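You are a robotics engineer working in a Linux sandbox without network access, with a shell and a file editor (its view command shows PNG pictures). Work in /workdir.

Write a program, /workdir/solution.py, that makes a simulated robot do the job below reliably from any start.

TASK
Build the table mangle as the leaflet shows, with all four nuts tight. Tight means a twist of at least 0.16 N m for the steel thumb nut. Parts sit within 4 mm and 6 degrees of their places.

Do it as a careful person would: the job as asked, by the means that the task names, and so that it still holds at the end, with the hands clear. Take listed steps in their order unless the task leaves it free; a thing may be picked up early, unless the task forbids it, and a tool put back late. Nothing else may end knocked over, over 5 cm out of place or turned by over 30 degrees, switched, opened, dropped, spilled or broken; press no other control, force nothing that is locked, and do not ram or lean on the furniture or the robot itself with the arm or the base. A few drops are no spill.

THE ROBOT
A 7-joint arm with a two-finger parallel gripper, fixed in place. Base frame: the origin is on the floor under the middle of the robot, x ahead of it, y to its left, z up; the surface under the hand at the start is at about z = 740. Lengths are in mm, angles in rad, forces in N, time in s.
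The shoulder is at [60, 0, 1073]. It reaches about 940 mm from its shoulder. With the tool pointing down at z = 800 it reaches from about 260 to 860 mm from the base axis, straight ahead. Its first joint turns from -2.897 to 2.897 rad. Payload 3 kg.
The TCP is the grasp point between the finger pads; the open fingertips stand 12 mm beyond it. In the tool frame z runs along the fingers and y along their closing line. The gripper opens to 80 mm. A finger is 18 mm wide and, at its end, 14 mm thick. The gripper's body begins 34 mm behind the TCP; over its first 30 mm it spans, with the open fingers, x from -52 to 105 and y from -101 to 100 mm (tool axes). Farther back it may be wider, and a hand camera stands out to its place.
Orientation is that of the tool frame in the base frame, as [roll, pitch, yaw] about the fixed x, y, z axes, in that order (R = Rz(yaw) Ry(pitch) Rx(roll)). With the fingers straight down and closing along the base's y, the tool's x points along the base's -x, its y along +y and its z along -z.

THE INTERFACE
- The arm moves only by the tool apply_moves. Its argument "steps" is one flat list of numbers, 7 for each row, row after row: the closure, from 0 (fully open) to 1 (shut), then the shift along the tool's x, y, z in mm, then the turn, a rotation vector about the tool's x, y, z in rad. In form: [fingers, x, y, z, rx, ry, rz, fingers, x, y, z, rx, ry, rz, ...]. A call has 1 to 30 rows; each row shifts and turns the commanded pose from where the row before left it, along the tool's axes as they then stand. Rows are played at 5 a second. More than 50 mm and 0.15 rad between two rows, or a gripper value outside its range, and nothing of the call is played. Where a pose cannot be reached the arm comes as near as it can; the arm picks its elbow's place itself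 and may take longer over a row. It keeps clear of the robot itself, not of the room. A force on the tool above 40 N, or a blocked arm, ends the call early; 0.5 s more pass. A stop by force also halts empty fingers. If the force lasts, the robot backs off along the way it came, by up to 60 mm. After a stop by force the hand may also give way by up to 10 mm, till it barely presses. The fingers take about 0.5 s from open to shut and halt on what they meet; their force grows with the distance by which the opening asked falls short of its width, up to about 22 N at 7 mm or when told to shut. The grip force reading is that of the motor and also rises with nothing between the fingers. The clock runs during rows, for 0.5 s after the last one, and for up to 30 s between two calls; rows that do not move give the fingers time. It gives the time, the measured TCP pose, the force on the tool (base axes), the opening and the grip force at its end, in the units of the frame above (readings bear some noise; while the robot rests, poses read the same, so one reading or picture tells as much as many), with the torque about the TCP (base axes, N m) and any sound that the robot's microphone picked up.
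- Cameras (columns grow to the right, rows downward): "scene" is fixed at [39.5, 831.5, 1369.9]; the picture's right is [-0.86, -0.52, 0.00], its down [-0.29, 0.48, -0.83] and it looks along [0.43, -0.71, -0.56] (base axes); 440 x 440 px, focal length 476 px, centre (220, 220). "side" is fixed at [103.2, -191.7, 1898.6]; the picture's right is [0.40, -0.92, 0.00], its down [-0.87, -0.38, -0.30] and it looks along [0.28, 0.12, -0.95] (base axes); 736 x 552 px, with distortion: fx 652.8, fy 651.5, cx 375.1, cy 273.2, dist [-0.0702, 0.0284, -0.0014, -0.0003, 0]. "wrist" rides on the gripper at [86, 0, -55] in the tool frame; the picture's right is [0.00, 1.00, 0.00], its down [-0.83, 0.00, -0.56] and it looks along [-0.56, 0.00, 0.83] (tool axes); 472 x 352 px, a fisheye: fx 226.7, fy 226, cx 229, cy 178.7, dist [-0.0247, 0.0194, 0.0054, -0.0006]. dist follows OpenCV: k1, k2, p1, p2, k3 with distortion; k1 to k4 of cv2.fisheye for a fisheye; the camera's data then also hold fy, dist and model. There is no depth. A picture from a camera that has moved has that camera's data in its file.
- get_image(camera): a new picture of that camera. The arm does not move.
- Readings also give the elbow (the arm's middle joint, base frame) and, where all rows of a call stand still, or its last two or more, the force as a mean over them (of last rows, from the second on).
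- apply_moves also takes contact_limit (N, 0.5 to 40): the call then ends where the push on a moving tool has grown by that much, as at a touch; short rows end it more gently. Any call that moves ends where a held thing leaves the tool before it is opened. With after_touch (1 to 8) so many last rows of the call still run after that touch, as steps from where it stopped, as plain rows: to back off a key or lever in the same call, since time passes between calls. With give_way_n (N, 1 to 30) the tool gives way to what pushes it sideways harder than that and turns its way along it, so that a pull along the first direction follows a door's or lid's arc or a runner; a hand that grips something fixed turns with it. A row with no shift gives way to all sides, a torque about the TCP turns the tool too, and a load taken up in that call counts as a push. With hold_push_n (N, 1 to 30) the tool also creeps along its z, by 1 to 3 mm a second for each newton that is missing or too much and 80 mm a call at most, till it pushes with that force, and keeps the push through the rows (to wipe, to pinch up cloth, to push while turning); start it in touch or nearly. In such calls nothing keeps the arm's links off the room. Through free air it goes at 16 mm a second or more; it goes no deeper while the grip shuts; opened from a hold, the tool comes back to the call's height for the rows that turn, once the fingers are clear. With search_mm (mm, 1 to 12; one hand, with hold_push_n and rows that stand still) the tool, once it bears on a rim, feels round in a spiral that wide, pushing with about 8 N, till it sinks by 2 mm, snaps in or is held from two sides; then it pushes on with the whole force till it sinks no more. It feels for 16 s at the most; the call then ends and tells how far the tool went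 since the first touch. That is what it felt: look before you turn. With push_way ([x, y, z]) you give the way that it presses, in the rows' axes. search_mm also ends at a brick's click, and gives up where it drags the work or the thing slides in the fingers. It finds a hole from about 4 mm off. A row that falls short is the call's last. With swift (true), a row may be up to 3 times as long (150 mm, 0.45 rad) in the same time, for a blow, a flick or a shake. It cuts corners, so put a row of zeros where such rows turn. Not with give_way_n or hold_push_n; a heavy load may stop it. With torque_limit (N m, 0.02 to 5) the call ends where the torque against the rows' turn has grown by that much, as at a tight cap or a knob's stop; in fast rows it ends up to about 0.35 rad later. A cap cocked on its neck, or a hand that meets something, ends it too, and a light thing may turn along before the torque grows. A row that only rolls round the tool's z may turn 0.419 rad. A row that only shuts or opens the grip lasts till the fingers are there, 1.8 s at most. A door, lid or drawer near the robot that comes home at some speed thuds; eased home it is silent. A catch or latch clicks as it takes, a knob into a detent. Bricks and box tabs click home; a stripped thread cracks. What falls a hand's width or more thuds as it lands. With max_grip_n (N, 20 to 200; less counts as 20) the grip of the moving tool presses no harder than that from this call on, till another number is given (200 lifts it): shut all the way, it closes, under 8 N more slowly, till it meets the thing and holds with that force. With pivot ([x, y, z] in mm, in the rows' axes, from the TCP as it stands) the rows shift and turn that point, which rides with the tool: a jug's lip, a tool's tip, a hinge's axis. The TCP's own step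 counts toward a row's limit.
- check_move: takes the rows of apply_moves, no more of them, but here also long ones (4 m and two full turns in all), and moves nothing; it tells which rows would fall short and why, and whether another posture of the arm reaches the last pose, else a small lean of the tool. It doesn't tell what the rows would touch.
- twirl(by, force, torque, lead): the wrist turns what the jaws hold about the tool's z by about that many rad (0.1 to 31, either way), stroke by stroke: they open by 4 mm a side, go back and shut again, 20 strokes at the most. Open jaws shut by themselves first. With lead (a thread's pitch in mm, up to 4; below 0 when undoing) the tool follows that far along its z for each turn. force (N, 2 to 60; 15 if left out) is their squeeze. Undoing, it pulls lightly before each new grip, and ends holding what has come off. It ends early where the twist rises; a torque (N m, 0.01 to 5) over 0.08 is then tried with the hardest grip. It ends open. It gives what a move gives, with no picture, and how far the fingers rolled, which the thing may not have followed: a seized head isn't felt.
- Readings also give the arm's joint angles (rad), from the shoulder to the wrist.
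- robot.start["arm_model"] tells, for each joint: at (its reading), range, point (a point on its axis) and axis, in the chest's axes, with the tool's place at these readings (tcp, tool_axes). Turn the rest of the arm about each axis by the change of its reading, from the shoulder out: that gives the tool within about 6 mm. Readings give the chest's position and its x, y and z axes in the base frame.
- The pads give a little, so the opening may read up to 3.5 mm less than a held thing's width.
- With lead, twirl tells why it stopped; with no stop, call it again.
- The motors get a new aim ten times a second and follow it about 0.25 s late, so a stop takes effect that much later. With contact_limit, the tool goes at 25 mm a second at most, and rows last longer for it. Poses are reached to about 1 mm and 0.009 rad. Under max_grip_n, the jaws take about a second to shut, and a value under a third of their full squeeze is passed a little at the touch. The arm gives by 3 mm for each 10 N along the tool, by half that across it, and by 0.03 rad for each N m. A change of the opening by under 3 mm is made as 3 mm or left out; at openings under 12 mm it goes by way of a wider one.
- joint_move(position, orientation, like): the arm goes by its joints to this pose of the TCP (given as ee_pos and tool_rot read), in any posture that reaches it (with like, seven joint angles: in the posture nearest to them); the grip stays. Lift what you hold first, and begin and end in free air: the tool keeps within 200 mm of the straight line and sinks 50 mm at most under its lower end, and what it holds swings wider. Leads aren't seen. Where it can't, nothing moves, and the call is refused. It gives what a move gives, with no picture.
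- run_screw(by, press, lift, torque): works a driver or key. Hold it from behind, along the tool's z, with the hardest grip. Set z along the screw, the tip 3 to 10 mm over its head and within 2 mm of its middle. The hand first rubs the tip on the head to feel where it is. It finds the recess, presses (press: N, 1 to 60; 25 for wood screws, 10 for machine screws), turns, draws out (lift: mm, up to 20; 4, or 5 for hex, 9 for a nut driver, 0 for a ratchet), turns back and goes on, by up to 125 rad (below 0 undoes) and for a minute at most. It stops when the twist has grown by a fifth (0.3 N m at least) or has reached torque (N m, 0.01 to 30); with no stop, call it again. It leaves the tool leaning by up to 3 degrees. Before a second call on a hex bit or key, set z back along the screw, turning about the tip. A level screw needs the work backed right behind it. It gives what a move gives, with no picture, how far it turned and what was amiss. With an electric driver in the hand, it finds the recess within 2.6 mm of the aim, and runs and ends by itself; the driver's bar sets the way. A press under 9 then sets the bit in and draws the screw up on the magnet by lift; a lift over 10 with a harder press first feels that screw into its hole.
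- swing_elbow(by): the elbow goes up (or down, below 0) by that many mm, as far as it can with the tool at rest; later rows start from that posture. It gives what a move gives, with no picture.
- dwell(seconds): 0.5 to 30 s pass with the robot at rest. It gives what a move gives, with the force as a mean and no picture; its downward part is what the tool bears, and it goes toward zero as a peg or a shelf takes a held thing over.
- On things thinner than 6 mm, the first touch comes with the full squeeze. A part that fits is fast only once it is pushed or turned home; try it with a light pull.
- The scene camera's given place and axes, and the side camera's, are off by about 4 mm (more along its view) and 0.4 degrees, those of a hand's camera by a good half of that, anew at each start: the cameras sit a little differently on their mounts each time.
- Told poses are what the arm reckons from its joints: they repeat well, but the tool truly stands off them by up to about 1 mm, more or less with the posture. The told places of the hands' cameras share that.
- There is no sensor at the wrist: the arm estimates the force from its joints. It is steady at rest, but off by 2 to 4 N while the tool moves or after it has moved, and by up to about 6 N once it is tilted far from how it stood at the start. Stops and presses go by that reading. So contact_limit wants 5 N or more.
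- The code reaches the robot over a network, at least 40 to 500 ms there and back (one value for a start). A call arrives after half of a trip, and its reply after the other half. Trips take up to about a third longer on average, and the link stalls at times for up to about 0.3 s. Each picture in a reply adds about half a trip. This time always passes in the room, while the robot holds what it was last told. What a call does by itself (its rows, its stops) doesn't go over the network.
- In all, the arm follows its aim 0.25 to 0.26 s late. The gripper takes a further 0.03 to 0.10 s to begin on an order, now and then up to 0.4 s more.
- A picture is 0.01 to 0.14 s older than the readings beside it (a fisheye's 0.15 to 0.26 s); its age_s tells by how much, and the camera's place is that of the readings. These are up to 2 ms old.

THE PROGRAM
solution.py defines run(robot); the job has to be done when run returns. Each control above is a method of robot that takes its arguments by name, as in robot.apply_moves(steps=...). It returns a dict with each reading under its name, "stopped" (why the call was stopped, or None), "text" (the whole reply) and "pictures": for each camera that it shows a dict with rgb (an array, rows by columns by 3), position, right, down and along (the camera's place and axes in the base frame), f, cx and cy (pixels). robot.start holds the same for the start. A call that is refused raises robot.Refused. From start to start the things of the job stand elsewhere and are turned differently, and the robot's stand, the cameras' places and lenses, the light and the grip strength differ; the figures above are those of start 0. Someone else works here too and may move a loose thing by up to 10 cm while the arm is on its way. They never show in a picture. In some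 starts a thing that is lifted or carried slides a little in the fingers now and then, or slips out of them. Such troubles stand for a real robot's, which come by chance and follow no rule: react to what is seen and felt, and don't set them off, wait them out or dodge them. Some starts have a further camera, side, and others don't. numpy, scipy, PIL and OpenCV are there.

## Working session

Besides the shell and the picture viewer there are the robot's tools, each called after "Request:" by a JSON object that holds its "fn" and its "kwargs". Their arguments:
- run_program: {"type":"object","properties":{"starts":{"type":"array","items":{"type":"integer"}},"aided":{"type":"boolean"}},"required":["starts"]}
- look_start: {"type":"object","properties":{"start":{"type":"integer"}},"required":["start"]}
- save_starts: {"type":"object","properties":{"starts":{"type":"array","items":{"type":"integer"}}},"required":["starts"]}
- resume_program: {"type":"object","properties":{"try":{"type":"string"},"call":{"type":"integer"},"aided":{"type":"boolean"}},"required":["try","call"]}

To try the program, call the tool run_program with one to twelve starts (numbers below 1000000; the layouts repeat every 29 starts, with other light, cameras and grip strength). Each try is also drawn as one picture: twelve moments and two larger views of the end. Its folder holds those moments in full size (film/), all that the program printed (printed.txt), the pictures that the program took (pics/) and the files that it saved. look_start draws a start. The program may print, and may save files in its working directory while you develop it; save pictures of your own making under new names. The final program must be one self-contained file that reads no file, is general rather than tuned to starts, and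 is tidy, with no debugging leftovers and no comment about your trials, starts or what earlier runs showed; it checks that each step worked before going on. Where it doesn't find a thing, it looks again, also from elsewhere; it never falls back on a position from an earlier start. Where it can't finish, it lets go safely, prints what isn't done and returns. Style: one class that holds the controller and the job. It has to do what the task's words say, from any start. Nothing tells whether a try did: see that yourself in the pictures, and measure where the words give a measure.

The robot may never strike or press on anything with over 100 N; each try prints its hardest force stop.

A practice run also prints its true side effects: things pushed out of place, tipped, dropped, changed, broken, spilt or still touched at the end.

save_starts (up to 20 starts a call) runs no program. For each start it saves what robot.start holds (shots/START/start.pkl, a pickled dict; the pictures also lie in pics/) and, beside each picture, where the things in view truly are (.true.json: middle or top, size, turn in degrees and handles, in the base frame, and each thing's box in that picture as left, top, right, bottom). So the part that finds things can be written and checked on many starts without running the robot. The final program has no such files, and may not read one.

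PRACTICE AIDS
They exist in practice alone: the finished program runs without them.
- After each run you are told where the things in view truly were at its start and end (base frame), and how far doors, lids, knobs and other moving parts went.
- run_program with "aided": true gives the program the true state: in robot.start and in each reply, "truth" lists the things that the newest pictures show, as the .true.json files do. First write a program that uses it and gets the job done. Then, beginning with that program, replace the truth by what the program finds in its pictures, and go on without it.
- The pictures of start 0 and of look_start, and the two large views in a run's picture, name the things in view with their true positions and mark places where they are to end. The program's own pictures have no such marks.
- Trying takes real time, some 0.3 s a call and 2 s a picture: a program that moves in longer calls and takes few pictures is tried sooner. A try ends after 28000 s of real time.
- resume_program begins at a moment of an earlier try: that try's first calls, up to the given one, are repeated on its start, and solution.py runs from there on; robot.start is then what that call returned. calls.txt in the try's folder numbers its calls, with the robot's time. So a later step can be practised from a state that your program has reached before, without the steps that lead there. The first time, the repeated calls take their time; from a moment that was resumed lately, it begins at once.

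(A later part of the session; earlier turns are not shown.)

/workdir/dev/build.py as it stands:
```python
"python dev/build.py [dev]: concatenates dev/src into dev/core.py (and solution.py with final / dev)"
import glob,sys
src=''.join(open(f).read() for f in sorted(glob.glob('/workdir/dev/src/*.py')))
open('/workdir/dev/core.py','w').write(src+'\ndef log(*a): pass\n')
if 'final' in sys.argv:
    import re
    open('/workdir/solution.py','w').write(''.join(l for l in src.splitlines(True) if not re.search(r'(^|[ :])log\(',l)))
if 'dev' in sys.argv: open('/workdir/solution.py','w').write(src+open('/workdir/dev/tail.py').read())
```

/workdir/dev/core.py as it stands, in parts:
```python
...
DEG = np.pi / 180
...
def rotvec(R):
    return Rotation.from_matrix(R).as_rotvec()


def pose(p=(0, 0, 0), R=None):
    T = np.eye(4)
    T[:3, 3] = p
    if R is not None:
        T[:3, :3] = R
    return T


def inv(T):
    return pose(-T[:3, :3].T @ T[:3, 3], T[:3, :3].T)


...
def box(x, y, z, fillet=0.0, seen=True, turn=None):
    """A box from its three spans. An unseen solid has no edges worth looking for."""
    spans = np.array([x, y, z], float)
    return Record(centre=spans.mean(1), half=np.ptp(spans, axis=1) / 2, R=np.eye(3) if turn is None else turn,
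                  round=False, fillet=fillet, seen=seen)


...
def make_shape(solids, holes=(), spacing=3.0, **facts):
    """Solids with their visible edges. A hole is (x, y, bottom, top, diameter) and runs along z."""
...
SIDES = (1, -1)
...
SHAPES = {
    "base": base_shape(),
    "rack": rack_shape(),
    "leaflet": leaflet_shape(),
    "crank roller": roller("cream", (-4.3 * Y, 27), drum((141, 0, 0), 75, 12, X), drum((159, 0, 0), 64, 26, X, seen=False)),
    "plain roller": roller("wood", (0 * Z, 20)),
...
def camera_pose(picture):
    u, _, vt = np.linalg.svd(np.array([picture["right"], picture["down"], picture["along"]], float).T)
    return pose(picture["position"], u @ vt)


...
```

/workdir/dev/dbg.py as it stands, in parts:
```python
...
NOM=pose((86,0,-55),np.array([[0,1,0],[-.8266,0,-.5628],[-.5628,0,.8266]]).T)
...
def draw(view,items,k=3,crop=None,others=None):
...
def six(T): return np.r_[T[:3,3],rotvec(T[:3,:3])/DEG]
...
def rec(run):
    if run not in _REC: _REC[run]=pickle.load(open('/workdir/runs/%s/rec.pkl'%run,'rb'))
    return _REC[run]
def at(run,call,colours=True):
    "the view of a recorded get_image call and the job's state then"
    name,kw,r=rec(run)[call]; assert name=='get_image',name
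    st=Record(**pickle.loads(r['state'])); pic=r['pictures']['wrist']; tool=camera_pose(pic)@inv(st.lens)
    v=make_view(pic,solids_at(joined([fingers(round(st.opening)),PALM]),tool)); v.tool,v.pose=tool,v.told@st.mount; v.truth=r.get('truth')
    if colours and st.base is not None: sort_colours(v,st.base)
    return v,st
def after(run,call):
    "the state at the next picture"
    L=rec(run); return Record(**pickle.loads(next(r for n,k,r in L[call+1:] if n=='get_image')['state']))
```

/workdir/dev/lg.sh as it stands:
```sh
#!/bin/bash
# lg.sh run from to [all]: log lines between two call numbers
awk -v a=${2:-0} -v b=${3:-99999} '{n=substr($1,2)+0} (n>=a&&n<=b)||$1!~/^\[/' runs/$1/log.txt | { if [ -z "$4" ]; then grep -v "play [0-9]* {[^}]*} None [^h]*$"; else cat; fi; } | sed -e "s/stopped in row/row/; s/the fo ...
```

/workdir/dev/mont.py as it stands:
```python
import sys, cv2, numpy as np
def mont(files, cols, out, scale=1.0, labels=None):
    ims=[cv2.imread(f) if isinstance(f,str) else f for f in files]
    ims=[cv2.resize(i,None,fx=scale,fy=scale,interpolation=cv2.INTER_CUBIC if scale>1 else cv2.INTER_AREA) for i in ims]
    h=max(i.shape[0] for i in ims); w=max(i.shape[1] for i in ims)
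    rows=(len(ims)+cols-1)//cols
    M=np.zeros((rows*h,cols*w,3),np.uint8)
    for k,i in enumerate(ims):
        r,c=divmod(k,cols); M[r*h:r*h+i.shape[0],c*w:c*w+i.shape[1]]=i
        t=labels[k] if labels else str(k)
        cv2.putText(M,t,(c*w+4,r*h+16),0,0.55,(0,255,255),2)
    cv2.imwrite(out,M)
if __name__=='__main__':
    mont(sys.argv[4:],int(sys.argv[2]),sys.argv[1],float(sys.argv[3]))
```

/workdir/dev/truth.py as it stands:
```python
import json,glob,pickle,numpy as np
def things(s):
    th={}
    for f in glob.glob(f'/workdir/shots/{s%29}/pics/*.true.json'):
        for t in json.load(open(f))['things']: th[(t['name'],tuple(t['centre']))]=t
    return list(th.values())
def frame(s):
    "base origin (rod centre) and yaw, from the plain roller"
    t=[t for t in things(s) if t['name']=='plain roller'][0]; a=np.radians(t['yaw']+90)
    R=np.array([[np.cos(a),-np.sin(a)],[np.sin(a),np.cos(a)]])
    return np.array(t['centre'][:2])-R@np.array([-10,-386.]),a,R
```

```bash
cd /workdir; cat > dev/t18.py <<'E'
from dbg import *
ims=[]
def stops(y0=87,w=10,h=18): return make_shape([box((-w,w),(k*y0,k*98),(12,h)) for k in SIDES]+[box((x*32,x*36),(y*33,y*53),(12,h)) for x in SIDES for y in SIDES],spacing=2)
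for run,c in [('018_start3',130),('018_start0',175),('018_start3',159),('018_start3',189),('018_start3',21),('018_start3',27)]:
    v,st=at(run,c)
    if c<40: v.pose=v.told@after(run,31).mount; st=after(run,31)
    v.rgb=(v.rgb/255)**.6*255
    it=[(stops(),st.base),(SHAPES['base'],st.base)]
    ims.append(draw(v,it,k=3)[:600,200:1150])
    print((inv(st.base)@v.tool)[:3,3])
cv2.imwrite('/tmp/a.png',np.vstack([np.hstack(ims[:2]),np.hstack(ims[2:4]),np.hstack(ims[4:6])]))
E
python dev/t18.py; dev/lg.sh 018_start3 111 136 all | cut -c1-130
```

```text
[ 0.7  -2.38 53.38]
[ 0.43  1.56 56.12]
[ 0.48 -3.02 51.87]
[ 0.   -0.92 58.81]
[-10.46   0.26 204.68]
[ -9.05  -1.75 204.66]
[111] seat 0.60 0.58 0.25 0.38 0.37 0.36 0.22 0.27 0.23 0.25 0.22 0.21 0.20 0.20 0.17 0.21 0.20 0.17 0.11 0.12 0.14 0.13 n117 [0.6
[111] STEP 2 drip pan clock 181.9
[111] TAKE drip pan [-142. 110.2 8.6] w 60.0 74 lean 0 cost 0.6
[112] play 3 {} None [540.3 -95.1 974.8] [-0.4 -0.4 -0.2] 74.0 [-0.1, -1.4, -1.4]
[114] play 19 {} None [453.2 59. 814.1] [-0.8 -0.6 0.2] 74.0 [0.1, 0.5, -1.5]
[115] hover 0.97 0.80 [-1.2 1.3 -0.2]
[116] play 4 {} None [452.7 60.1 791.8] [-0.2 -0.8 0.1] 74.0 [-0.3, 0.7, -0.2]
[117] play 2 {} None [452.9 61.6 792. ] [0. 0.7 0.3] 74.0 [0.1, 0.1, -1.1]
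[118] play 2 {} None [452.8 61.6 792. ] [-0.1 0.7 0.3] 74.0 [0.1, -0.1, -1.0]
[119] play 10 L12 None [453.2 60.8 758.7] [0.3 -0.1 -0. ] 74.0 [-0.8, 0.9, -1.0]
[120] play 5 L10 None [453.3 60.7 753.8] [0.4 -0.2 0.1] 74.0 [-0.3, 1.8, -0.8]
[121] play 3 {'max_grip_n': 200} None [453.3 60.7 753.8] [0.2 -0.1 0. ] 59.8 [0.1, 1.0, 0.5]
[122] play 5 {} None [452.9 61.6 783.6] [0. 0.7 -0.1] 59.8 [0.0, 0.8, -2.9]
[124] play 14 {} None [595.9 -51.3 934.1] [-0.3 -0.6 0.7] 59.8 [-0.8, 1.4, -2.8]
[125] hold 0.65 n88 [0.3 0. -0.2] [-0. -0.5 -0. ]
[125] hold 0.62 n107 [-3.3 0.5 3.9] [-0. 0.4 0.3]
[125] base 0.73 n15 [-0.3 0.2 -0. ]
[126] play 2 {} None [595.7 -49.5 933.4] [-0.1 0.6 0.2] 59.8 [0.2, -0.4, -2.5]
[127] play 2 {} None [595.7 -49.5 933.3] [-0.1 0.6 0.1] 59.8 [0.1, -0.5, -2.5]
[128] play 30 L10 None [595.9 -50.4 845.3] [0.1 -0.4 0.2] 59.8 [0.3, -1.6, -1.2]
[129] play 19 L10 None [596.3 -50.7 793.6] [0.5 -0.6 1.4] 59.8 [0.9, 0.9, -0.2]
[130] hold 0.78 n88 [-0. 0.1 -0.2] [-0. 0.1 0.1]
[130] hold 0.82 n87 [-0.5 0.1 -0.2] [-0. 0.1 0.1]
[130] base 0.64 n57 [0. -0.2 -0. ]
[131] play 2 {} None [596.3 -50.5 792.9] [0. 0.1 0.9] 59.8 [1.0, 0.7, 0.1]
[132] play 2 {} None [596.3 -50.5 792.5] [0. 0.1 0.5] 59.8 [1.0, 0.6, 0.3]
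[133] play 19 L10 row 18: TOUCH [597.2 -51. 771.9] [0.9 -0.4 5.9] 59.8 [-0.8, -1.4, 1.1]
[133] setback in install
[133] SETBACK the drip pan met something above its seat
[134] play 12 {} None [595.8 -50.5 876.9] [-0.5 0. 0. ] 59.8 [0.0, 0.6, -3.0]
[136] play 14 {} None [445.9 69.1 778.5] [-0.2 -0.3 -0.2] 59.8 [0.1, 0.1, -1.1]
[136] LAY drip pan [-150. 120. 8.7] [0. 0. 1.]
Gave up: row 5: the held thing left the tool.
Not built in: drip pan, crank roller, cream bearing, cream bearing, plain roller, pressure pad, pressure pad, red buffer, red buff
Nuts not checked for tightness: 4
```

View /tmp/a.png

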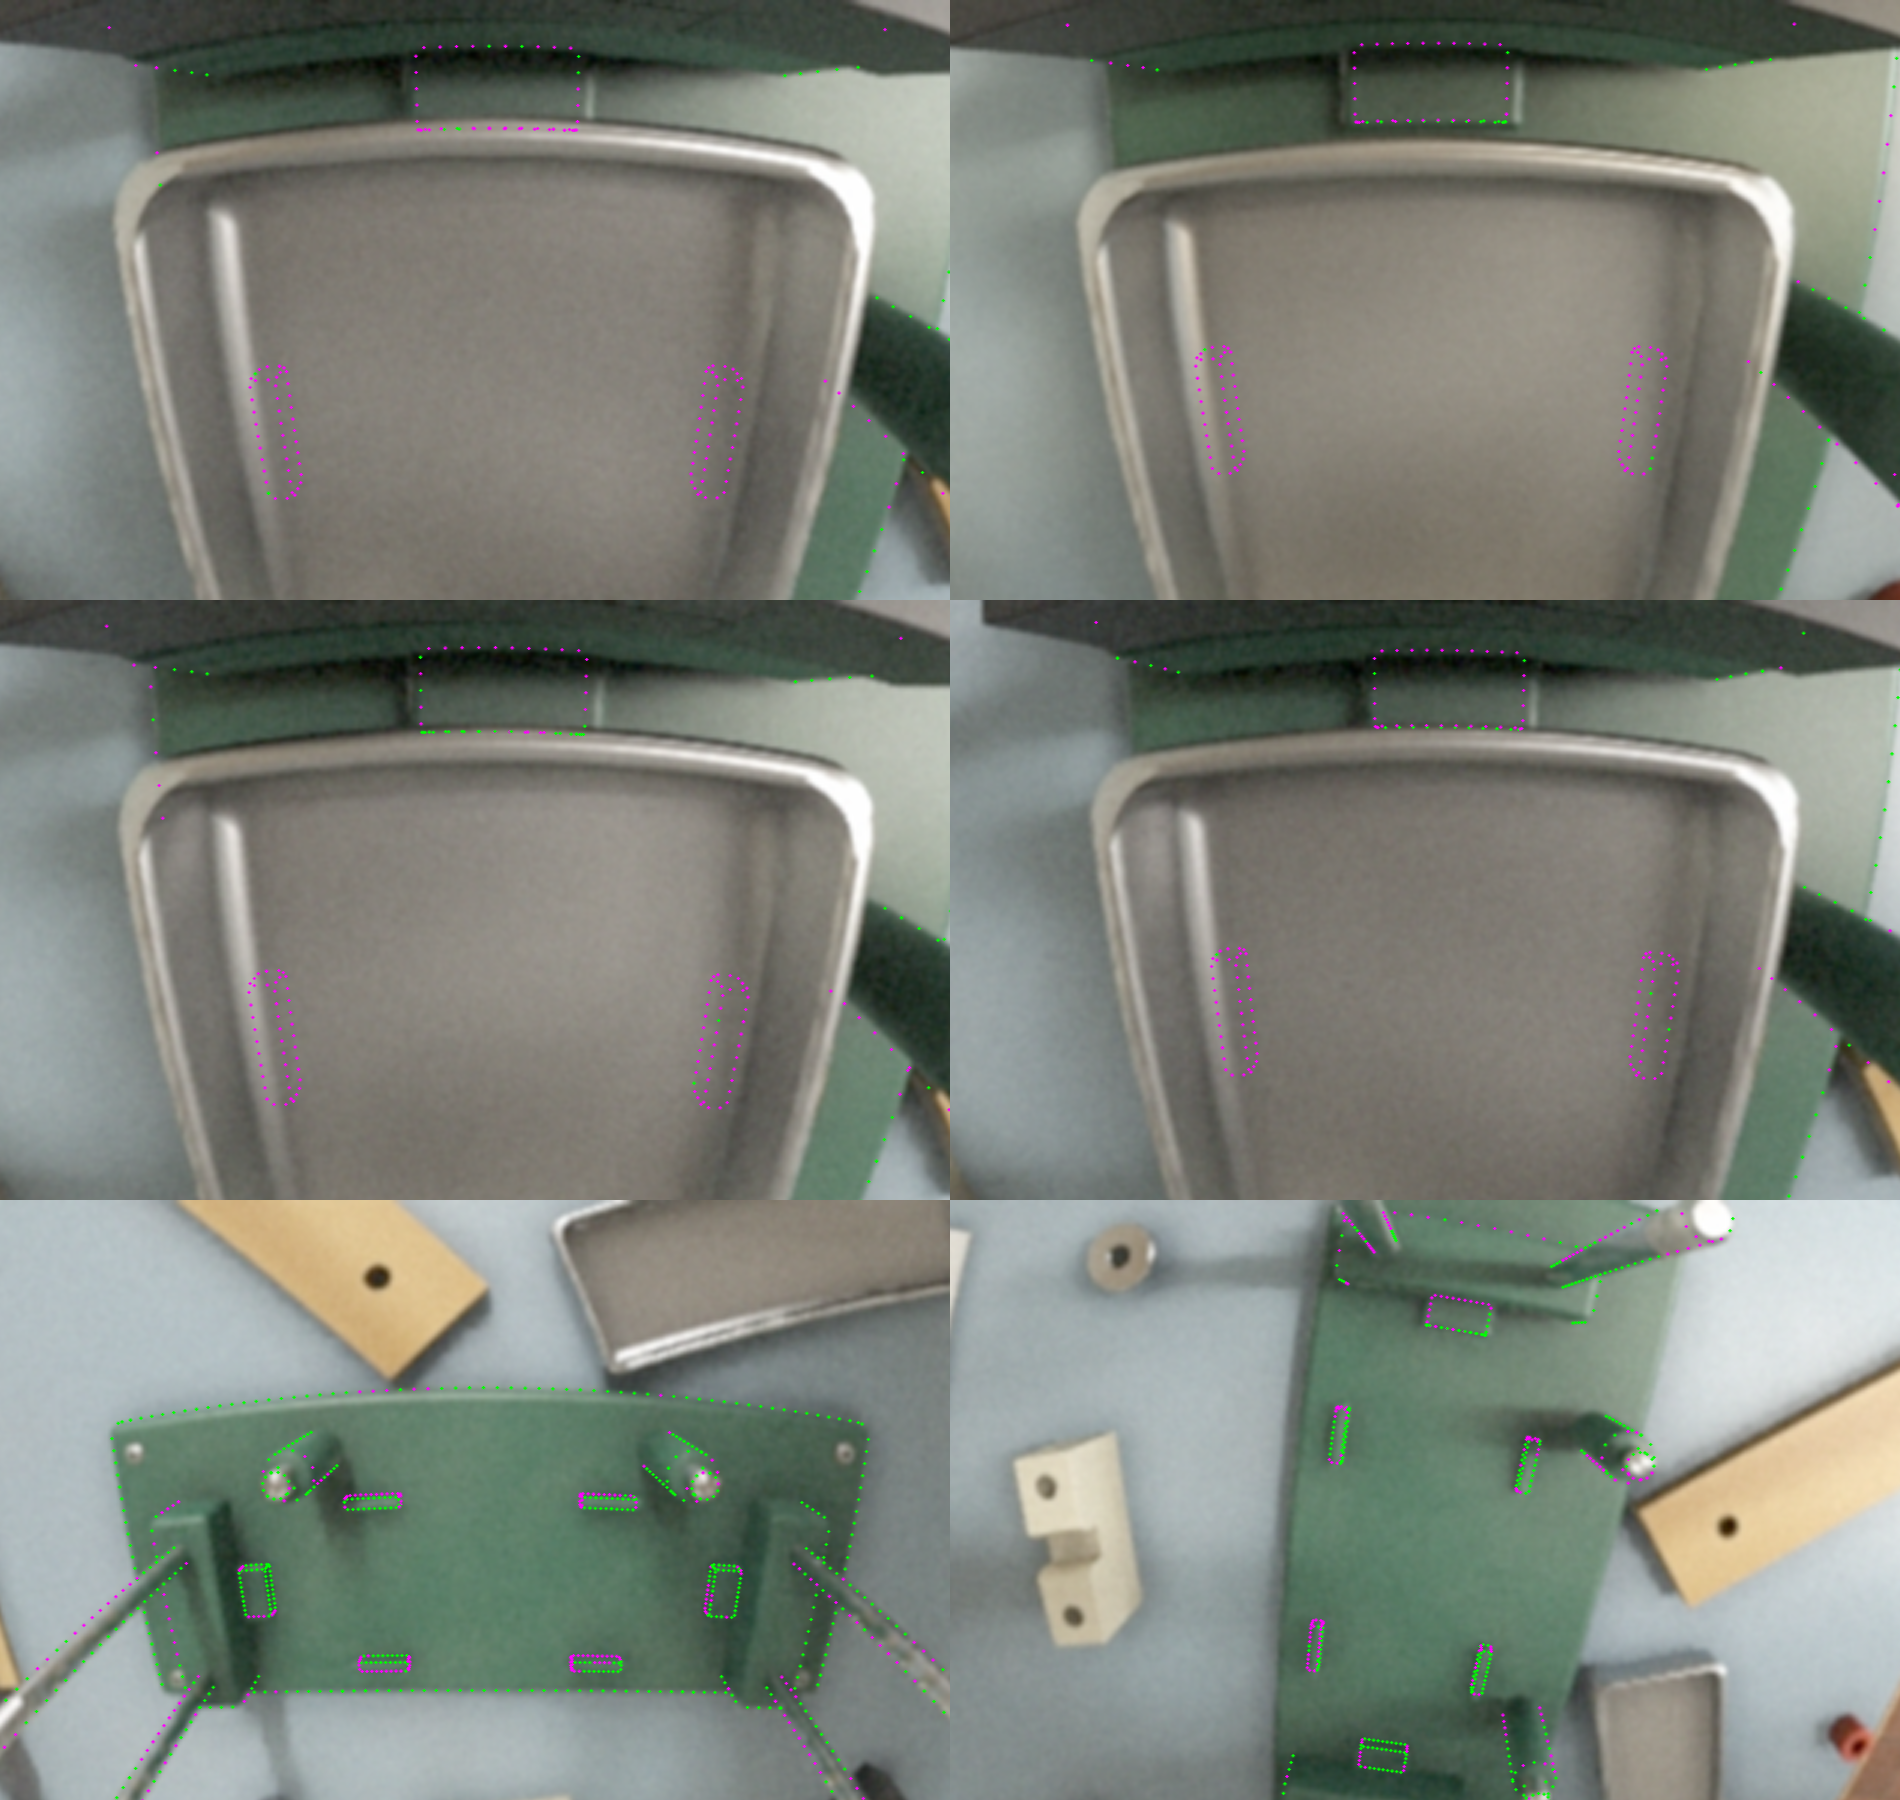

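```bash
cd /workdir; cat > dev/t12.py <<'E'
from dbg import *
def tp(r): return pose(r['ee_pos'],Rotation.from_euler('xyz',r['tool_rot']).as_matrix())
for run in sorted(glob.glob('runs/018*')):
    L=rec(run[5:]); A=[];b=[];RR=[]
    print(run,'start lens',six(inv(NOM)@inv(tp(L[0][2]))@camera_pose(L[0][2]['pictures']['wrist'])), (inv(tp(L[0][2]))@camera_pose(L[0][2]['pictures']['wrist']))[:3,3])
    for i,(name,kw,r) in enumerate(L):
        if name=='get_image' and L[i-1][0]=='apply_moves':
            C=camera_pose(r['pictures']['wrist']); P=tp(L[i-1][2])
            A.append(np.c_[P[:3,:3],np.eye(3)]); b.append(C[:3,3]-P[:3,3]); RR.append(rotvec(P[:3,:3].T@C[:3,:3]@NOM[:3,:3].T)/DEG)
    A=np.concatenate(A); b=np.concatenate(b)
    x=np.linalg.lstsq(A[:,:3],b,rcond=None)[0]; print('  tool only',x,(b-A[:,:3]@x).reshape(-1,3).std(0))
    x=np.linalg.lstsq(A,b,rcond=None)[0]; print('  tool+world',x,(b-A@x).reshape(-1,3).std(0),'rot',np.mean(RR,0),np.std(RR,0))
E
python dev/t12.py
```

```text
runs/018_start0 start lens [ 0.97  0.61  0.17  0.07 -0.01 -0.14] [ 85.4    0.97 -55.2 ]
  tool only [ 85.28   0.33 -55.18] [0.38 0.34 0.16]
  tool+world [ 85.62   0.05 -54.46   0.31   0.99   0.71] [0.24 0.18 0.15] rot [ 0.03  0.04 -0.1 ] [0.05 0.08 0.08]
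runs/018_start15 start lens [-0.71 -0.55 -0.25 -0.02 -0.05  0.09] [ 86.6   -0.71 -54.9 ]
  tool only [ 85.93   0.16 -55.07] [0.24 0.32 0.16]
  tool+world [ 85.63   0.01 -54.24  -0.85  -0.39   0.86] [0.17 0.18 0.15] rot [-0.    0.04  0.1 ] [0.04 0.04 0.05]
runs/018_start27 start lens [ 0.56  0.66  0.45 -0.04  0.11 -0.12] [ 85.2    0.56 -55.  ]
  tool only [ 85.62   0.12 -55.05] [0.22 0.21 0.19]
  tool+world [ 85.62  -0.   -54.53   0.53   0.61   0.51] [0.19 0.18 0.19] rot [ 0.02  0.02 -0.07] [0.06 0.06 0.06]
runs/018_start3 start lens [-0.34  1.56  0.74 -0.03 -0.09  0.03] [ 84.29  -0.34 -55.27]
  tool only [ 85.43  -0.53 -55.34] [0.41 0.41 0.16]
  tool+world [ 85.65   0.03 -54.21   1.05  -0.73   1.11] [0.14 0.15 0.15] rot [-0.01  0.01  0.05] [0.05 0.04 0.04]
```

```bash
cd /workdir; wc -l dev/src/*.py; cat dev/src/a_geometry.py dev/src/b_models.py
```

```text
  202 dev/src/a_geometry.py
  132 dev/src/b_models.py
  163 dev/src/c_vision.py
  242 dev/src/d_detect.py
  164 dev/src/e_arm.py
  150 dev/src/f_grips.py
  596 dev/src/g_job.py
 1649 total
"""Builds the table mangle of the leaflet. Lengths are in mm, angles in rad, poses are 4x4 matrices."""
import itertools
from contextlib import suppress
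from functools import lru_cache
from types import SimpleNamespace as Record

import cv2
import numpy as np
from scipy.sparse import csgraph, csr_matrix
from scipy.spatial import ConvexHull
from scipy.spatial.transform import Rotation

TABLE = 740.0
DEG = np.pi / 180
X, Y, Z = np.eye(3)


# ---------------------------------------------------------------- poses

def unit(v):
    v = np.asarray(v, float)
    return v / (np.linalg.norm(v, axis=-1, keepdims=True) + 1e-12)


def wrap(angle):
    return (angle + np.pi) % (2 * np.pi) - np.pi


def rot(vector):
    return Rotation.from_rotvec(vector).as_matrix()


def rotvec(R):
    return Rotation.from_matrix(R).as_rotvec()


def pose(p=(0, 0, 0), R=None):
    T = np.eye(4)
    T[:3, 3] = p
    if R is not None:
        T[:3, :3] = R
    return T


def inv(T):
    return pose(-T[:3, :3].T @ T[:3, 3], T[:3, :3].T)


def moved(T, points):
    return np.asarray(points, float) @ T[:3, :3].T + T[:3, 3]


def shifted(T, by):
    return pose(T[:3, 3] + by, T[:3, :3])


def nudged(T, step):
    """T shifted and turned in its own axes."""
    return T @ pose(step[:3], rot(step[3:]))


def heading(T):
    return np.arctan2(T[1, 0], T[0, 0])


def pointing_down(direction):
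    """The orientation of a vertical tool whose x, the camera's side, has this heading."""
    return rot(Z * direction) @ np.diag([1.0, -1.0, -1.0])


def between(A, B, share):
    return pose(A[:3, 3] + share * (B[:3, 3] - A[:3, 3]), A[:3, :3] @ rot(share * rotvec(A[:3, :3].T @ B[:3, :3])))


def gap_between(A, B):
    """Distance and angle between two poses."""
    return np.linalg.norm(A[:3, 3] - B[:3, 3]), np.linalg.norm(rotvec(A[:3, :3].T @ B[:3, :3]))


# ---------------------------------------------------------------- shapes

def box(x, y, z, fillet=0.0, seen=True, turn=None):
    """A box from its three spans. An unseen solid has no edges worth looking for."""
    spans = np.array([x, y, z], float)
    return Record(centre=spans.mean(1), half=np.ptp(spans, axis=1) / 2, R=np.eye(3) if turn is None else turn,
                  round=False, fillet=fillet, seen=seen)


def drum(centre, diameter, length, axis=Z, seen=True):
    R = np.eye(3) if axis[2] else rot(np.cross(Z, axis) * np.pi / 2)
    return Record(centre=np.array(centre, float), half=np.array([diameter, diameter, length]) / 2, R=R,
                  round=True, fillet=0.0, seen=seen)


def bundle(solids):
    return Record(centre=np.array([s.centre for s in solids]), half=np.array([s.half for s in solids]),
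                  R=np.array([s.R for s in solids]), round=np.array([s.round for s in solids]))


def solids_at(solids, T):
    return Record(centre=moved(T, solids.centre), half=solids.half, R=T[:3, :3] @ solids.R, round=solids.round)


def joined(bundles):
    return Record(**{key: np.concatenate([getattr(b, key) for b in bundles]) for key in ("centre", "half", "R", "round")})


def inside(solids, points):
    local = np.abs(np.einsum("psi,sij->psj", points[:, None] - solids.centre, solids.R))
    radius = np.hypot(local[..., 0], local[..., 1])
    return ((local < solids.half).all(2) & (~solids.round | (radius < solids.half[:, 0]))).any(1)


def hidden(solids, eye, points, grow):
    """Which points the solids, grown by a margin, hide from the eye."""
    half = np.maximum(solids.half + grow, 0.1)
    start = np.einsum("si,sij->sj", eye - solids.centre, solids.R)
    ray = np.einsum("pi,sij->psj", points - eye, solids.R) + 1e-9
    low, high = (-half - start) / ray, (half - start) / ray
    enter, leave = np.minimum(low, high).max(2), np.maximum(low, high).min(2)
    a = (ray[..., :2] ** 2).sum(2)
    middle = -(ray[..., :2] * start[:, :2]).sum(2) / a
    chord = middle ** 2 - ((start[:, :2] ** 2).sum(1) - half[:, 0] ** 2) / a
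    chord = np.where(solids.round, np.sign(chord) * np.sqrt(np.abs(chord)), np.inf)
    return (np.maximum(np.maximum(enter, middle - chord), 0) < np.minimum(np.minimum(leave, middle + chord), 1)).any(1)


def ring(count):
    angle = (np.arange(count) + 0.5) * 2 * np.pi / count
    return np.c_[np.cos(angle), np.sin(angle), 0 * angle]


CORNERS = np.array(list(itertools.product((-1.0, 1.0), repeat=3)))
RIMS = np.array([out + end * Z for out in ring(16) for end in (-1, 1)])


def edge_samples(solid, spacing):
    """Rows of: point, tangent, the normals of the two faces, their widths, and the radius of the rounding."""
    half, rows = solid.half, []

    def along(length):
        count = max(2, int(2 * length / spacing)) if length > 0.1 else 0
        return ((np.arange(count) + 0.5) / max(count, 1) * 2 - 1) * length

    if solid.round:
        for end, out in itertools.product((-1, 1), ring(max(12, int(2 * np.pi * half[0] / spacing)))):
            rows.append((out * half[0] + end * half[2] * Z, np.cross(Z, out), out, end * Z, 2 * half[2], 2 * half[0], 0))
        for side, z in itertools.product((-1, 1), along(half[2])):
            rows.append((z * Z, side * Z, 0 * Z, 0 * Z, 0, 0, half[0]))
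    else:
        core, axes = half - solid.fillet, np.eye(3)
        for i, one, other in itertools.product(range(3), (-1, 1), (-1, 1)):
            j, k = (i + 1) % 3, (i + 2) % 3
            a, b = one * axes[j], other * axes[k]
            rows += [(s * axes[i] + a * core[j] + b * core[k], axes[i], a, b, 2 * half[k], 2 * half[j], solid.fillet)
                     for s in along(core[i])]
    return [np.r_[solid.centre + solid.R @ p, solid.R @ t, solid.R @ a, solid.R @ b, rest] for p, t, a, b, *rest in rows]


def make_shape(solids, holes=(), spacing=3.0, **facts):
    """Solids with their visible edges. A hole is (x, y, bottom, top, diameter) and runs along z."""
    whole = bundle(solids)
    rows = np.array([row for s in solids if s.seen for row in edge_samples(s, spacing)]).reshape(-1, 15)
    point, a, b, radius = rows[:, :3], rows[:, 6:9], rows[:, 9:12], rows[:, 14:]
    corner = point + radius * (a + b)
    buried = np.any([inside(whole, corner + 0.3 * way) for way in (a + b, a - b, b - a)], axis=0)
    rows = list(rows[~buried | ~a.any(1)])
    for (x, y, bottom, top, diameter), out in itertools.product(holes, ring(16)):
        for z, face in ((bottom, -Z), (top, Z)):
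            rows.append(np.r_[(x, y, z) + out * diameter / 2, np.cross(Z, out), face, face, 99, 99, 0])
    hull = np.concatenate([s.centre + ((RIMS if s.round else CORNERS) * s.half) @ s.R.T for s in solids])
    return Record(solids=whole, edges=np.array(rows), hull=hull, **facts)


def separation(a, b):
    """A lower bound on the distance between boxes, pair by pair; a and b are (centre, half, R)."""
    R = np.swapaxes(a[2], -1, -2) @ b[2]
    t = np.einsum("ni,nij->nj", b[0] - a[0], a[2])
    size, ha, hb = np.abs(R), a[1], b[1]
    faces_a = np.abs(t) - ha - np.einsum("nij,nj->ni", size, hb)
    faces_b = np.abs(np.einsum("ni,nij->nj", t, R)) - hb - np.einsum("nij,ni->nj", size, ha)
    one, two = [1, 2, 0], [2, 0, 1]
    across = (np.abs(t[:, two, None] * R[:, one] - t[:, one, None] * R[:, two])
              - ha[:, one, None] * size[:, two] - ha[:, two, None] * size[:, one]
              - hb[:, None, one] * size[:, :, two] - hb[:, None, two] * size[:, :, one])
    length = np.sqrt(np.maximum(1 - R ** 2, 1e-9))
    across = np.where(length > 0.05, across / length, -np.inf)
    return np.maximum(np.maximum(faces_a.max(1), faces_b.max(1)), across.max((1, 2)))


def clearance(mover, poses, fixed, enough=30.0):
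    """For each pose, how far the mover's solids stay from the fixed ones, counted up to `enough`."""
    poses = np.asarray(poses).reshape(-1, 4, 4)
    centre = np.einsum("pij,sj->psi", poses[:, :3, :3], mover.centre) + poses[:, None, :3, 3]
    R = poses[:, None, :3, :3] @ mover.R
    reach = np.einsum("psij,sj->psi", np.abs(R), mover.half)
    extent = np.einsum("fij,fj->fi", np.abs(fixed.R), fixed.half)
    p, s, f = np.nonzero((np.abs(centre[:, :, None] - fixed.centre) < reach[:, :, None] + extent + enough).all(3))
    least = np.full(len(poses), enough)
    if len(p):
        np.minimum.at(least, p, separation((centre[p, s], mover.half[s], R[p, s]), (fixed.centre[f], fixed.half[f], fixed.R[f])))
    return least


# ---------------------------------------------------------------- the kit and the hand
# A part's frame has its origin in the middle, x along its length and z up as it is built in. The base's frame has
# its origin on the table amid the four rods, with the pegs on the -x side and the crank on the -y side.

ROD_X, ROD_Y, ROD_TOP = 26.0, 110.0, 165.0
PEG_X, PEG_Y, PEG_TOP = -55.0, 60.0, 75.0
PLATE = 12.0
SIDES = (1, -1)
RACK_HEIGHT = 44.0
NUT_PITCH, NUT_TORQUE, THREAD_LENGTH = 1.25, 0.3, 9.5
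FINGERTIP = 12.4
ROD_ROOM = 84.0  # the rods pass beside the palm till their tips are this far behind the TCP
LEAFLET, LEAFLET_LEAN = (297.0, 423.0), rot(Y * -61.6 * DEG)


def rests(*ways):
    """The poses in which a part may lie on the table, from their turns and heights."""
    return [pose((0, 0, TABLE + height), rot(np.multiply(turn, DEG))) for turn, height in ways]


def part(form, colour, half, solids, holes, lies, grip, either_way_up=True):
    """A part of the kit. `body` outlines its coloured bulk; `grip` is where the TCP holds it for building."""
    body = {"collar": RIMS, "roller": RIMS[:, ::-1]}.get(form, CORNERS) * half
    if colour == "steel":  # steel flanks and rims only mirror the table
        body = body[body[:, 2] > 0] - (form == "pan") * np.sign(body[body[:, 2] > 0]) * (2.5, 2.5, 0)
    return make_shape(solids, holes, 2.0 if form == "collar" else 3.0, form=form, colour=colour, half=np.array(half, float),
                      body=body, rests=rests(*lies), grip=np.array(grip, float), either_way_up=either_way_up)


def bar(colour, height, notch, grip):
    top = height / 2
    solids = [box((-38, 38), (-12, 12), (-top, top - notch))]
    lies = [(0 * Z, top), (90 * X, 12)]
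    if notch:
        solids += [box(span, (-12, 12), (-top, top)) for span in ((-38, -8), (8, 38))]
        lies += [(180 * X, top), (90 * Y, 38)]
    holes = [(x, 0, -top, top, 8.2) for x in (-ROD_X, ROD_X)]
    return part("bar", colour, (38, 12, top), solids, holes, lies, Z * (grip - top), not notch)


def collar(colour, diameter, height, hub, bore, grip):
    radius, top = diameter / 2, height / 2
    solids = [drum((0, 0, hub / 2), diameter, height - hub)] + [drum((0, 0, hub / 2 - top), 16, hub, seen=False)] * (hub > 0)
    return part("collar", colour, (radius, radius, top), solids, [(0, 0, -top, top, bore)],
                [(0 * Z, top), (90 * X, radius)], Z * (grip - top))


def slab(form, colour, half, holes, grip):
    return part(form, colour, half, [box(*np.outer(half, (-1, 1)))], holes, [(0 * Z, half[2])], Z * (grip - half[2]), form != "pan")


def roller(colour, on_table, *crank):
    """Held a little off its middle, a roller shows one end to the hand's camera."""
    solids = [drum((0, 0, 0), 40, 190, X), drum((0, 0, 0), 11.8, 255, X), *crank]
    return part("roller", colour, (95, 20, 20), solids, [], [(0 * Z, RACK_HEIGHT), on_table], (12, 0, -2))


def base_shape():
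    solids = [box((-74.6, 49.6), (-149.3, 149.3), (0, PLATE + 0.5), fillet=3)]
    for y in SIDES:
        solids.append(box((-40, 40), (y * ROD_Y - 12, y * ROD_Y + 12), (0, 40), fillet=2))
        solids += [drum((x * ROD_X, y * ROD_Y, (40 + ROD_TOP) / 2), 7.4, ROD_TOP - 40) for x in SIDES]
        solids += [drum((PEG_X, y * PEG_Y, 37), 16, 50), drum((PEG_X, y * PEG_Y, PEG_TOP - 7), 8, 14)]
        solids += [box((x * 34 - 2, x * 34 + 2), (y * 43 - 10, y * 43 + 10), (PLATE, PLATE + 6), seen=False) for x in SIDES]
    return make_shape(solids, spacing=5.0, form="fixture", colour="green")


def rack_shape():
    """The rollers' rack, in the frame of the crank roller lying in it."""
    solids = [box((-55, 55), (-152, 36), (-RACK_HEIGHT, 6 - RACK_HEIGHT))]
    solids += [box((x * 39, x * 53), (y - 31, y + 31), (-RACK_HEIGHT, -3), seen=False) for x in SIDES for y in (0, -110)]
    return make_shape(solids, form="fixture", colour="wood")


def leaflet_shape():
    """The leaflet on its stand, from the middle of its foot."""
    sheet = box((0, LEAFLET[0]), (-LEAFLET[1] / 2, LEAFLET[1] / 2), (-2, 0), turn=LEAFLET_LEAN)
    sheet.centre = LEAFLET_LEAN @ sheet.centre
    return make_shape([sheet, box((100, 190), (-200, 200), (0, 170), seen=False)], spacing=10.0, form="fixture", colour="paper")


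SHAPES = {
    "base": base_shape(),
    "rack": rack_shape(),
    "leaflet": leaflet_shape(),
    "crank roller": roller("cream", (-4.3 * Y, 27), drum((141, 0, 0), 75, 12, X), drum((159, 0, 0), 64, 26, X, seen=False)),
    "plain roller": roller("wood", (0 * Z, 20)),
    "feed board": slab("board", "wood", (90, 24, 7), [(x, 0, -7, 7, 8.4) for x in (-PEG_Y, PEG_Y)], 18.4),
    "drip pan": slab("pan", "steel", (85, 30, 9), [], 14),
    "pressure pad": bar("blue", 14, 0, 14),
    "brass bridge": bar("yellow", 10, 0, 14),
    "red buffer": collar("red", 19.6, 17.6, 0, 8.2, 16),
    "cream bearing": bar("cream", 40, 13, 26),
    "black bearing": bar("black", 24, 12, 18),
    "thumb nut": collar("steel", 25.7, 16, 5, 7.4, 14),
}


def seats(kind, height, xs=(0,), ys=(0,), turn=0):
    return [Record(kind=kind, pose=pose((x, y, height), rot(Z * turn * DEG))) for y in ys for x in xs]


RODS, ENDS = (-ROD_X, ROD_X), (ROD_Y, -ROD_Y)
STEPS = [  # the leaflet's steps, with each part's place on the base
    *seats("black bearing", 52, ys=ENDS), *seats("drip pan", 21, turn=90), *seats("crank roller", 58, turn=-90),
    *seats("cream bearing", 85, ys=ENDS), *seats("plain roller", 98, turn=90), *seats("pressure pad", 112, ys=ENDS),
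    *seats("red buffer", 128, RODS, ENDS), *seats("brass bridge", 142, ys=ENDS), *seats("thumb nut", 155, RODS, ENDS),
    *seats("feed board", 69, xs=(PEG_X,), turn=90)]


@lru_cache(maxsize=None)
def fingers(opening):
    """The two fingers in the tool's frame."""
    solids = []
    for side in SIDES:
        inner = opening / 2
        solids.append(box((-9, 9), (side * inner, side * (inner + 14)), (-12, FINGERTIP)))
        solids.append(box((-10.5, 10.5), (side * (inner + 6.5), side * (inner + 18.5)), (-27, 5), turn=rot(X * side * 20 * DEG)))
        solids.append(box((-10.5, 10.5), (side * inner, side * (inner + 26)), (-34, -22)))
    return bundle(solids)


PALM = bundle([box((-17, 17), (-104, 100), (-60, -34)), box((-20, 20), (-104, 104), (-125, -60))])
WRIST = bundle([box((-54, -29), (-16, 16), (-78, -42)), box((-44, 44), (-90, 60), (-160, -95)), drum((0, 0, -220), 92, 120),
                box((72, 108), (-14, 14), (-82, -45)), box((20, 80), (-10, 10), (-100, -66))])


@lru_cache(maxsize=None)
def hand(opening):
    return joined([fingers(opening), PALM, WRIST])
```

```bash
cd /workdir; cat dev/src/c_vision.py
```

```text
# ---------------------------------------------------------------- pictures

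def camera_pose(picture):
    u, _, vt = np.linalg.svd(np.array([picture["right"], picture["down"], picture["along"]], float).T)
    return pose(picture["position"], u @ vt)


def make_view(picture, hand=None):
    """A picture with its camera. `told` is the camera's pose as told, `pose` the best knowledge of it."""
    told = camera_pose(picture)
    return Record(rgb=cv2.GaussianBlur(picture["rgb"].astype(np.float32), (0, 0), 0.6), told=told, pose=told, hand=hand,
                  focal=np.array([picture["f"], picture.get("fy", picture["f"])]), fisheye=picture.get("model") == "fisheye",
                  centre=np.array([picture["cx"], picture["cy"]]), dist=np.array(picture.get("dist", [0] * 4), float))


def project(view, points, camera=None):
    """Pixels of points; those outside the lens's field land far outside the picture."""
    q = moved(inv(view.pose if camera is None else camera), points)
    off = np.hypot(q[..., 0], q[..., 1]) + 1e-9
    angle = np.arctan2(off, q[..., 2])
    if view.fisheye:
        radius = angle * np.polyval([*view.dist[::-1], 1], np.minimum(angle, 1.3) ** 2)
    else:
        radius = np.tan(np.minimum(angle, 1.4))
    return q[..., :2] * (radius / off)[..., None] * view.focal + view.centre


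def rays(view, pixels):
    m = (np.asarray(pixels, float) - view.centre) / view.focal
    radius = np.linalg.norm(m, axis=-1, keepdims=True) + 1e-9
    angle = radius if view.fisheye else np.arctan(radius)
    for _ in range(4 if view.fisheye else 0):
        angle = radius / np.polyval([*view.dist[::-1], 1], angle ** 2)
    return np.concatenate([m / radius * np.sin(angle), np.cos(angle)], -1) @ view.pose[:3, :3].T


def on_level(view, pixels, z):
    """Where the rays of pixels meet a level plane."""
    way, eye = rays(view, pixels), view.pose[:3, 3]
    return eye + way * ((z - eye[2]) / np.minimum(way[..., 2], -1e-3))[..., None]


def in_frame(view, pixels, border=3):
    ok = ((pixels > border) & (pixels < np.array(view.rgb.shape[1::-1]) - 1 - border)).all(-1)
    return ok & (np.linalg.norm((pixels - view.centre) / view.focal, axis=-1) < 1.0)


def sample(image, pixels):
    grid = np.asarray(pixels, np.float32)
    values = cv2.remap(image, grid.reshape(len(grid), -1, 2), None, cv2.INTER_LINEAR, borderMode=cv2.BORDER_REPLICATE)
    return values.reshape(grid.shape[:-1] + image.shape[2:])


def visible_edges(shape, T, view, others):
    """The edge points of a shape at T that the view shows, in the shape's frame, with their normals in the picture."""
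    rows, eye = shape.edges, moved(inv(T), view.pose[:3, 3])
    core, tangent, a, b, radius = rows[:, :3], rows[:, 3:6], rows[:, 6:9], rows[:, 9:12], rows[:, 14]
    distance = np.linalg.norm(eye - core, axis=1)
    to_eye = (eye - core) / distance[:, None]
    facing = np.c_[(a * to_eye).sum(1), (b * to_eye).sum(1)]
    flank = ~a.any(1)
    outline = flank | ((facing > 0).sum(1) == 1)
    out = unit(np.cross(tangent, to_eye))
    out *= np.where(flank | ((out * (a + b)).sum(1) > 0), 1, -1)[:, None]
    graze = (radius / distance)[:, None]
    points = core + radius[:, None] * (out * np.sqrt(1 - np.minimum(graze, 0.9) ** 2) + to_eye * graze)
    face_width = np.where(facing > 0, facing * rows[:, 12:14] * (view.focal[0] / distance)[:, None], 99).min(1)
    weight = np.where(outline | (a == b).all(1), 1.0, 0.5) * np.where(face_width < 2.5, 0.3, 1)
    world = moved(T, points)
    pixels = project(view, world)
    step = project(view, moved(T, points + 0.5 * tangent)) - pixels
    keep = np.flatnonzero((outline | (facing > 0).all(1) & (radius == 0)) & in_frame(view, pixels))
    keep = keep[~hidden(shape.solids, eye, points[keep] + 1.5 * to_eye[keep], -0.3)]
    cover = [s for s in (others, view.hand) if s is not None]
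    if cover:
        keep = keep[~hidden(joined(cover), view.pose[:3, 3], moved(T, points[keep] + 3 * to_eye[keep]), 0.7)]
    weight *= np.minimum(np.linalg.norm(step, axis=1) * 2 / (view.focal[0] / distance), 1)
    return Record(view=view, points=points[keep], pixels=pixels[keep], weight=weight[keep], outline=outline[keep],
                  normal=unit(step[keep, ::-1] * (1, -1)))


def edge_profiles(seen, reach):
    """The contrast across each edge point, at half pixel steps from -reach to reach, between 0 and 1."""
    offsets = np.arange(-reach - 0.5, reach + 1, 0.5)
    line = seen.pixels[:, None] + offsets[:, None] * seen.normal[:, None]
    sideways = seen.normal[:, None, ::-1] * (1, -1)
    colour = sum(sample(seen.view.rgb, line + k * sideways) for k in (-1, 0, 1)) / 3
    contrast = np.linalg.norm(colour[:, 2:] - colour[:, :-2], axis=2) / (colour[:, 1:-1].mean(2) + 30)
    return offsets[1:-1], contrast / (contrast + 0.08)


def nearest_edges(seen, reach):
    """For each edge point, the offset of the best edge near it and that edge's strength."""
    offsets, strength = edge_profiles(seen, np.ceil(reach))
    left, mid, right = strength[:, :-2], strength[:, 1:-1], strength[:, 2:]
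    merit = np.where((mid >= left) & (mid > right), mid * np.exp(-0.5 * (offsets[1:-1] / reach) ** 2), 0)
    row, best = np.arange(len(mid)), merit.argmax(1)
    left, mid, right = left[row, best], mid[row, best], right[row, best]
    offset = offsets[1:-1][best] + 0.25 * (right - left) / np.maximum(2 * mid - left - right, 1e-6)
    found = merit[row, best] > 0
    return np.where(found, offset, 0), np.where(found, np.clip((mid - 0.25) / 0.35, 0, 1), 0)


def fit(shape, start, views, spread, axes=np.eye(3), others=None, search=0, mount=None):
    """Lays a shape's edges on those of the pictures.

    `spread` is how far the pose may be off: shifts along and turns about `axes`. With `search`, poses that lie up to
    that many pixels away are tried first. With `mount`, the cameras' common correction is fitted as well.
    Returns the pose, the share of its edges that were found, their number, and the correction."""
    spread = np.r_[spread, np.zeros(6) if mount is None else (2.5, 2.5, 2.5, 0.005, 0.005, 0.005)]
    free = np.flatnonzero(spread)

    def state(values):
        step = np.zeros(12)
        step[free] = values * spread[free]
        T = pose(start[:3, 3] + axes @ step[:3], rot(axes @ step[3:6]) @ start[:3, :3])
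        return T, None if mount is None else nudged(mount, step[6:])

    def offsets(values, sights):
        T, correction = state(values)
        cameras = [None if mount is None else s.view.told @ correction for s in sights]
        return np.concatenate([((project(s.view, moved(T, s.points), c) - s.pixels) * s.normal).sum(1)
                               for s, c in zip(sights, cameras)])

    def look(values):
        T, correction = state(values)
        for view in views if mount is not None else ():
            view.pose = view.told @ correction
        sights = [s for s in (visible_edges(shape, T, view, others) for view in views) if len(s.points)]
        if sum(len(s.points) for s in sights) < 10:
            return None, None, None
        slope = np.array([offsets(values + 0.01 * e, sights) for e in np.eye(len(free))]).T / 0.01
        return sights, slope, np.concatenate([s.weight for s in sights])

    values, draws = np.zeros(len(free)), np.random.default_rng(0)
    lost = Record(pose=start, score=0.0, count=0, mount=mount)
    for width in (1.0, 0.35) if search else ():
        sights, slope, weight = look(values)
        if sights is None:
            return lost
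        strength = np.concatenate([edge_profiles(s, search)[1] for s in sights])
        strength = cv2.GaussianBlur(np.pad(strength ** 2, ((0, 0), (2, 2))), (5, 1), 1.0)
        trials = np.r_[[0 * values], draws.normal(0, width, (400 * len(free), len(free)))]
        column = np.clip(np.rint(2 * (trials @ slope.T + search) + 2).astype(int), 0, strength.shape[1] - 1)
        merit = strength[np.arange(len(weight)), column] @ weight / weight.sum()
        values = values + trials[np.argmax(merit - 0.004 * ((values + trials) ** 2).sum(1))]
    for reach in (3.0, 2.0, 1.5, 1.5):
        sights, slope, weight = look(values)
        if sights is None:
            return lost
        offset, strength = np.concatenate([nearest_edges(s, reach) for s in sights], axis=1)
        step = np.zeros(len(free))
        for tolerance in (reach, reach / 2, reach / 3):
            trust = weight * strength / (1 + ((offset - slope @ step) / tolerance) ** 2) ** 2
            step = np.linalg.solve(slope.T * trust @ slope + np.eye(len(free)), slope.T @ (trust * offset) - values)
        values = values + step
    agree = strength * np.exp(-0.5 * ((offset - slope @ step) / 0.8) ** 2)
    T, correction = state(values)
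    for view in views if mount is not None else ():
        view.pose = view.told @ correction
    return Record(pose=T, score=agree @ weight / weight.sum(), count=weight.sum(), mount=correction)
```

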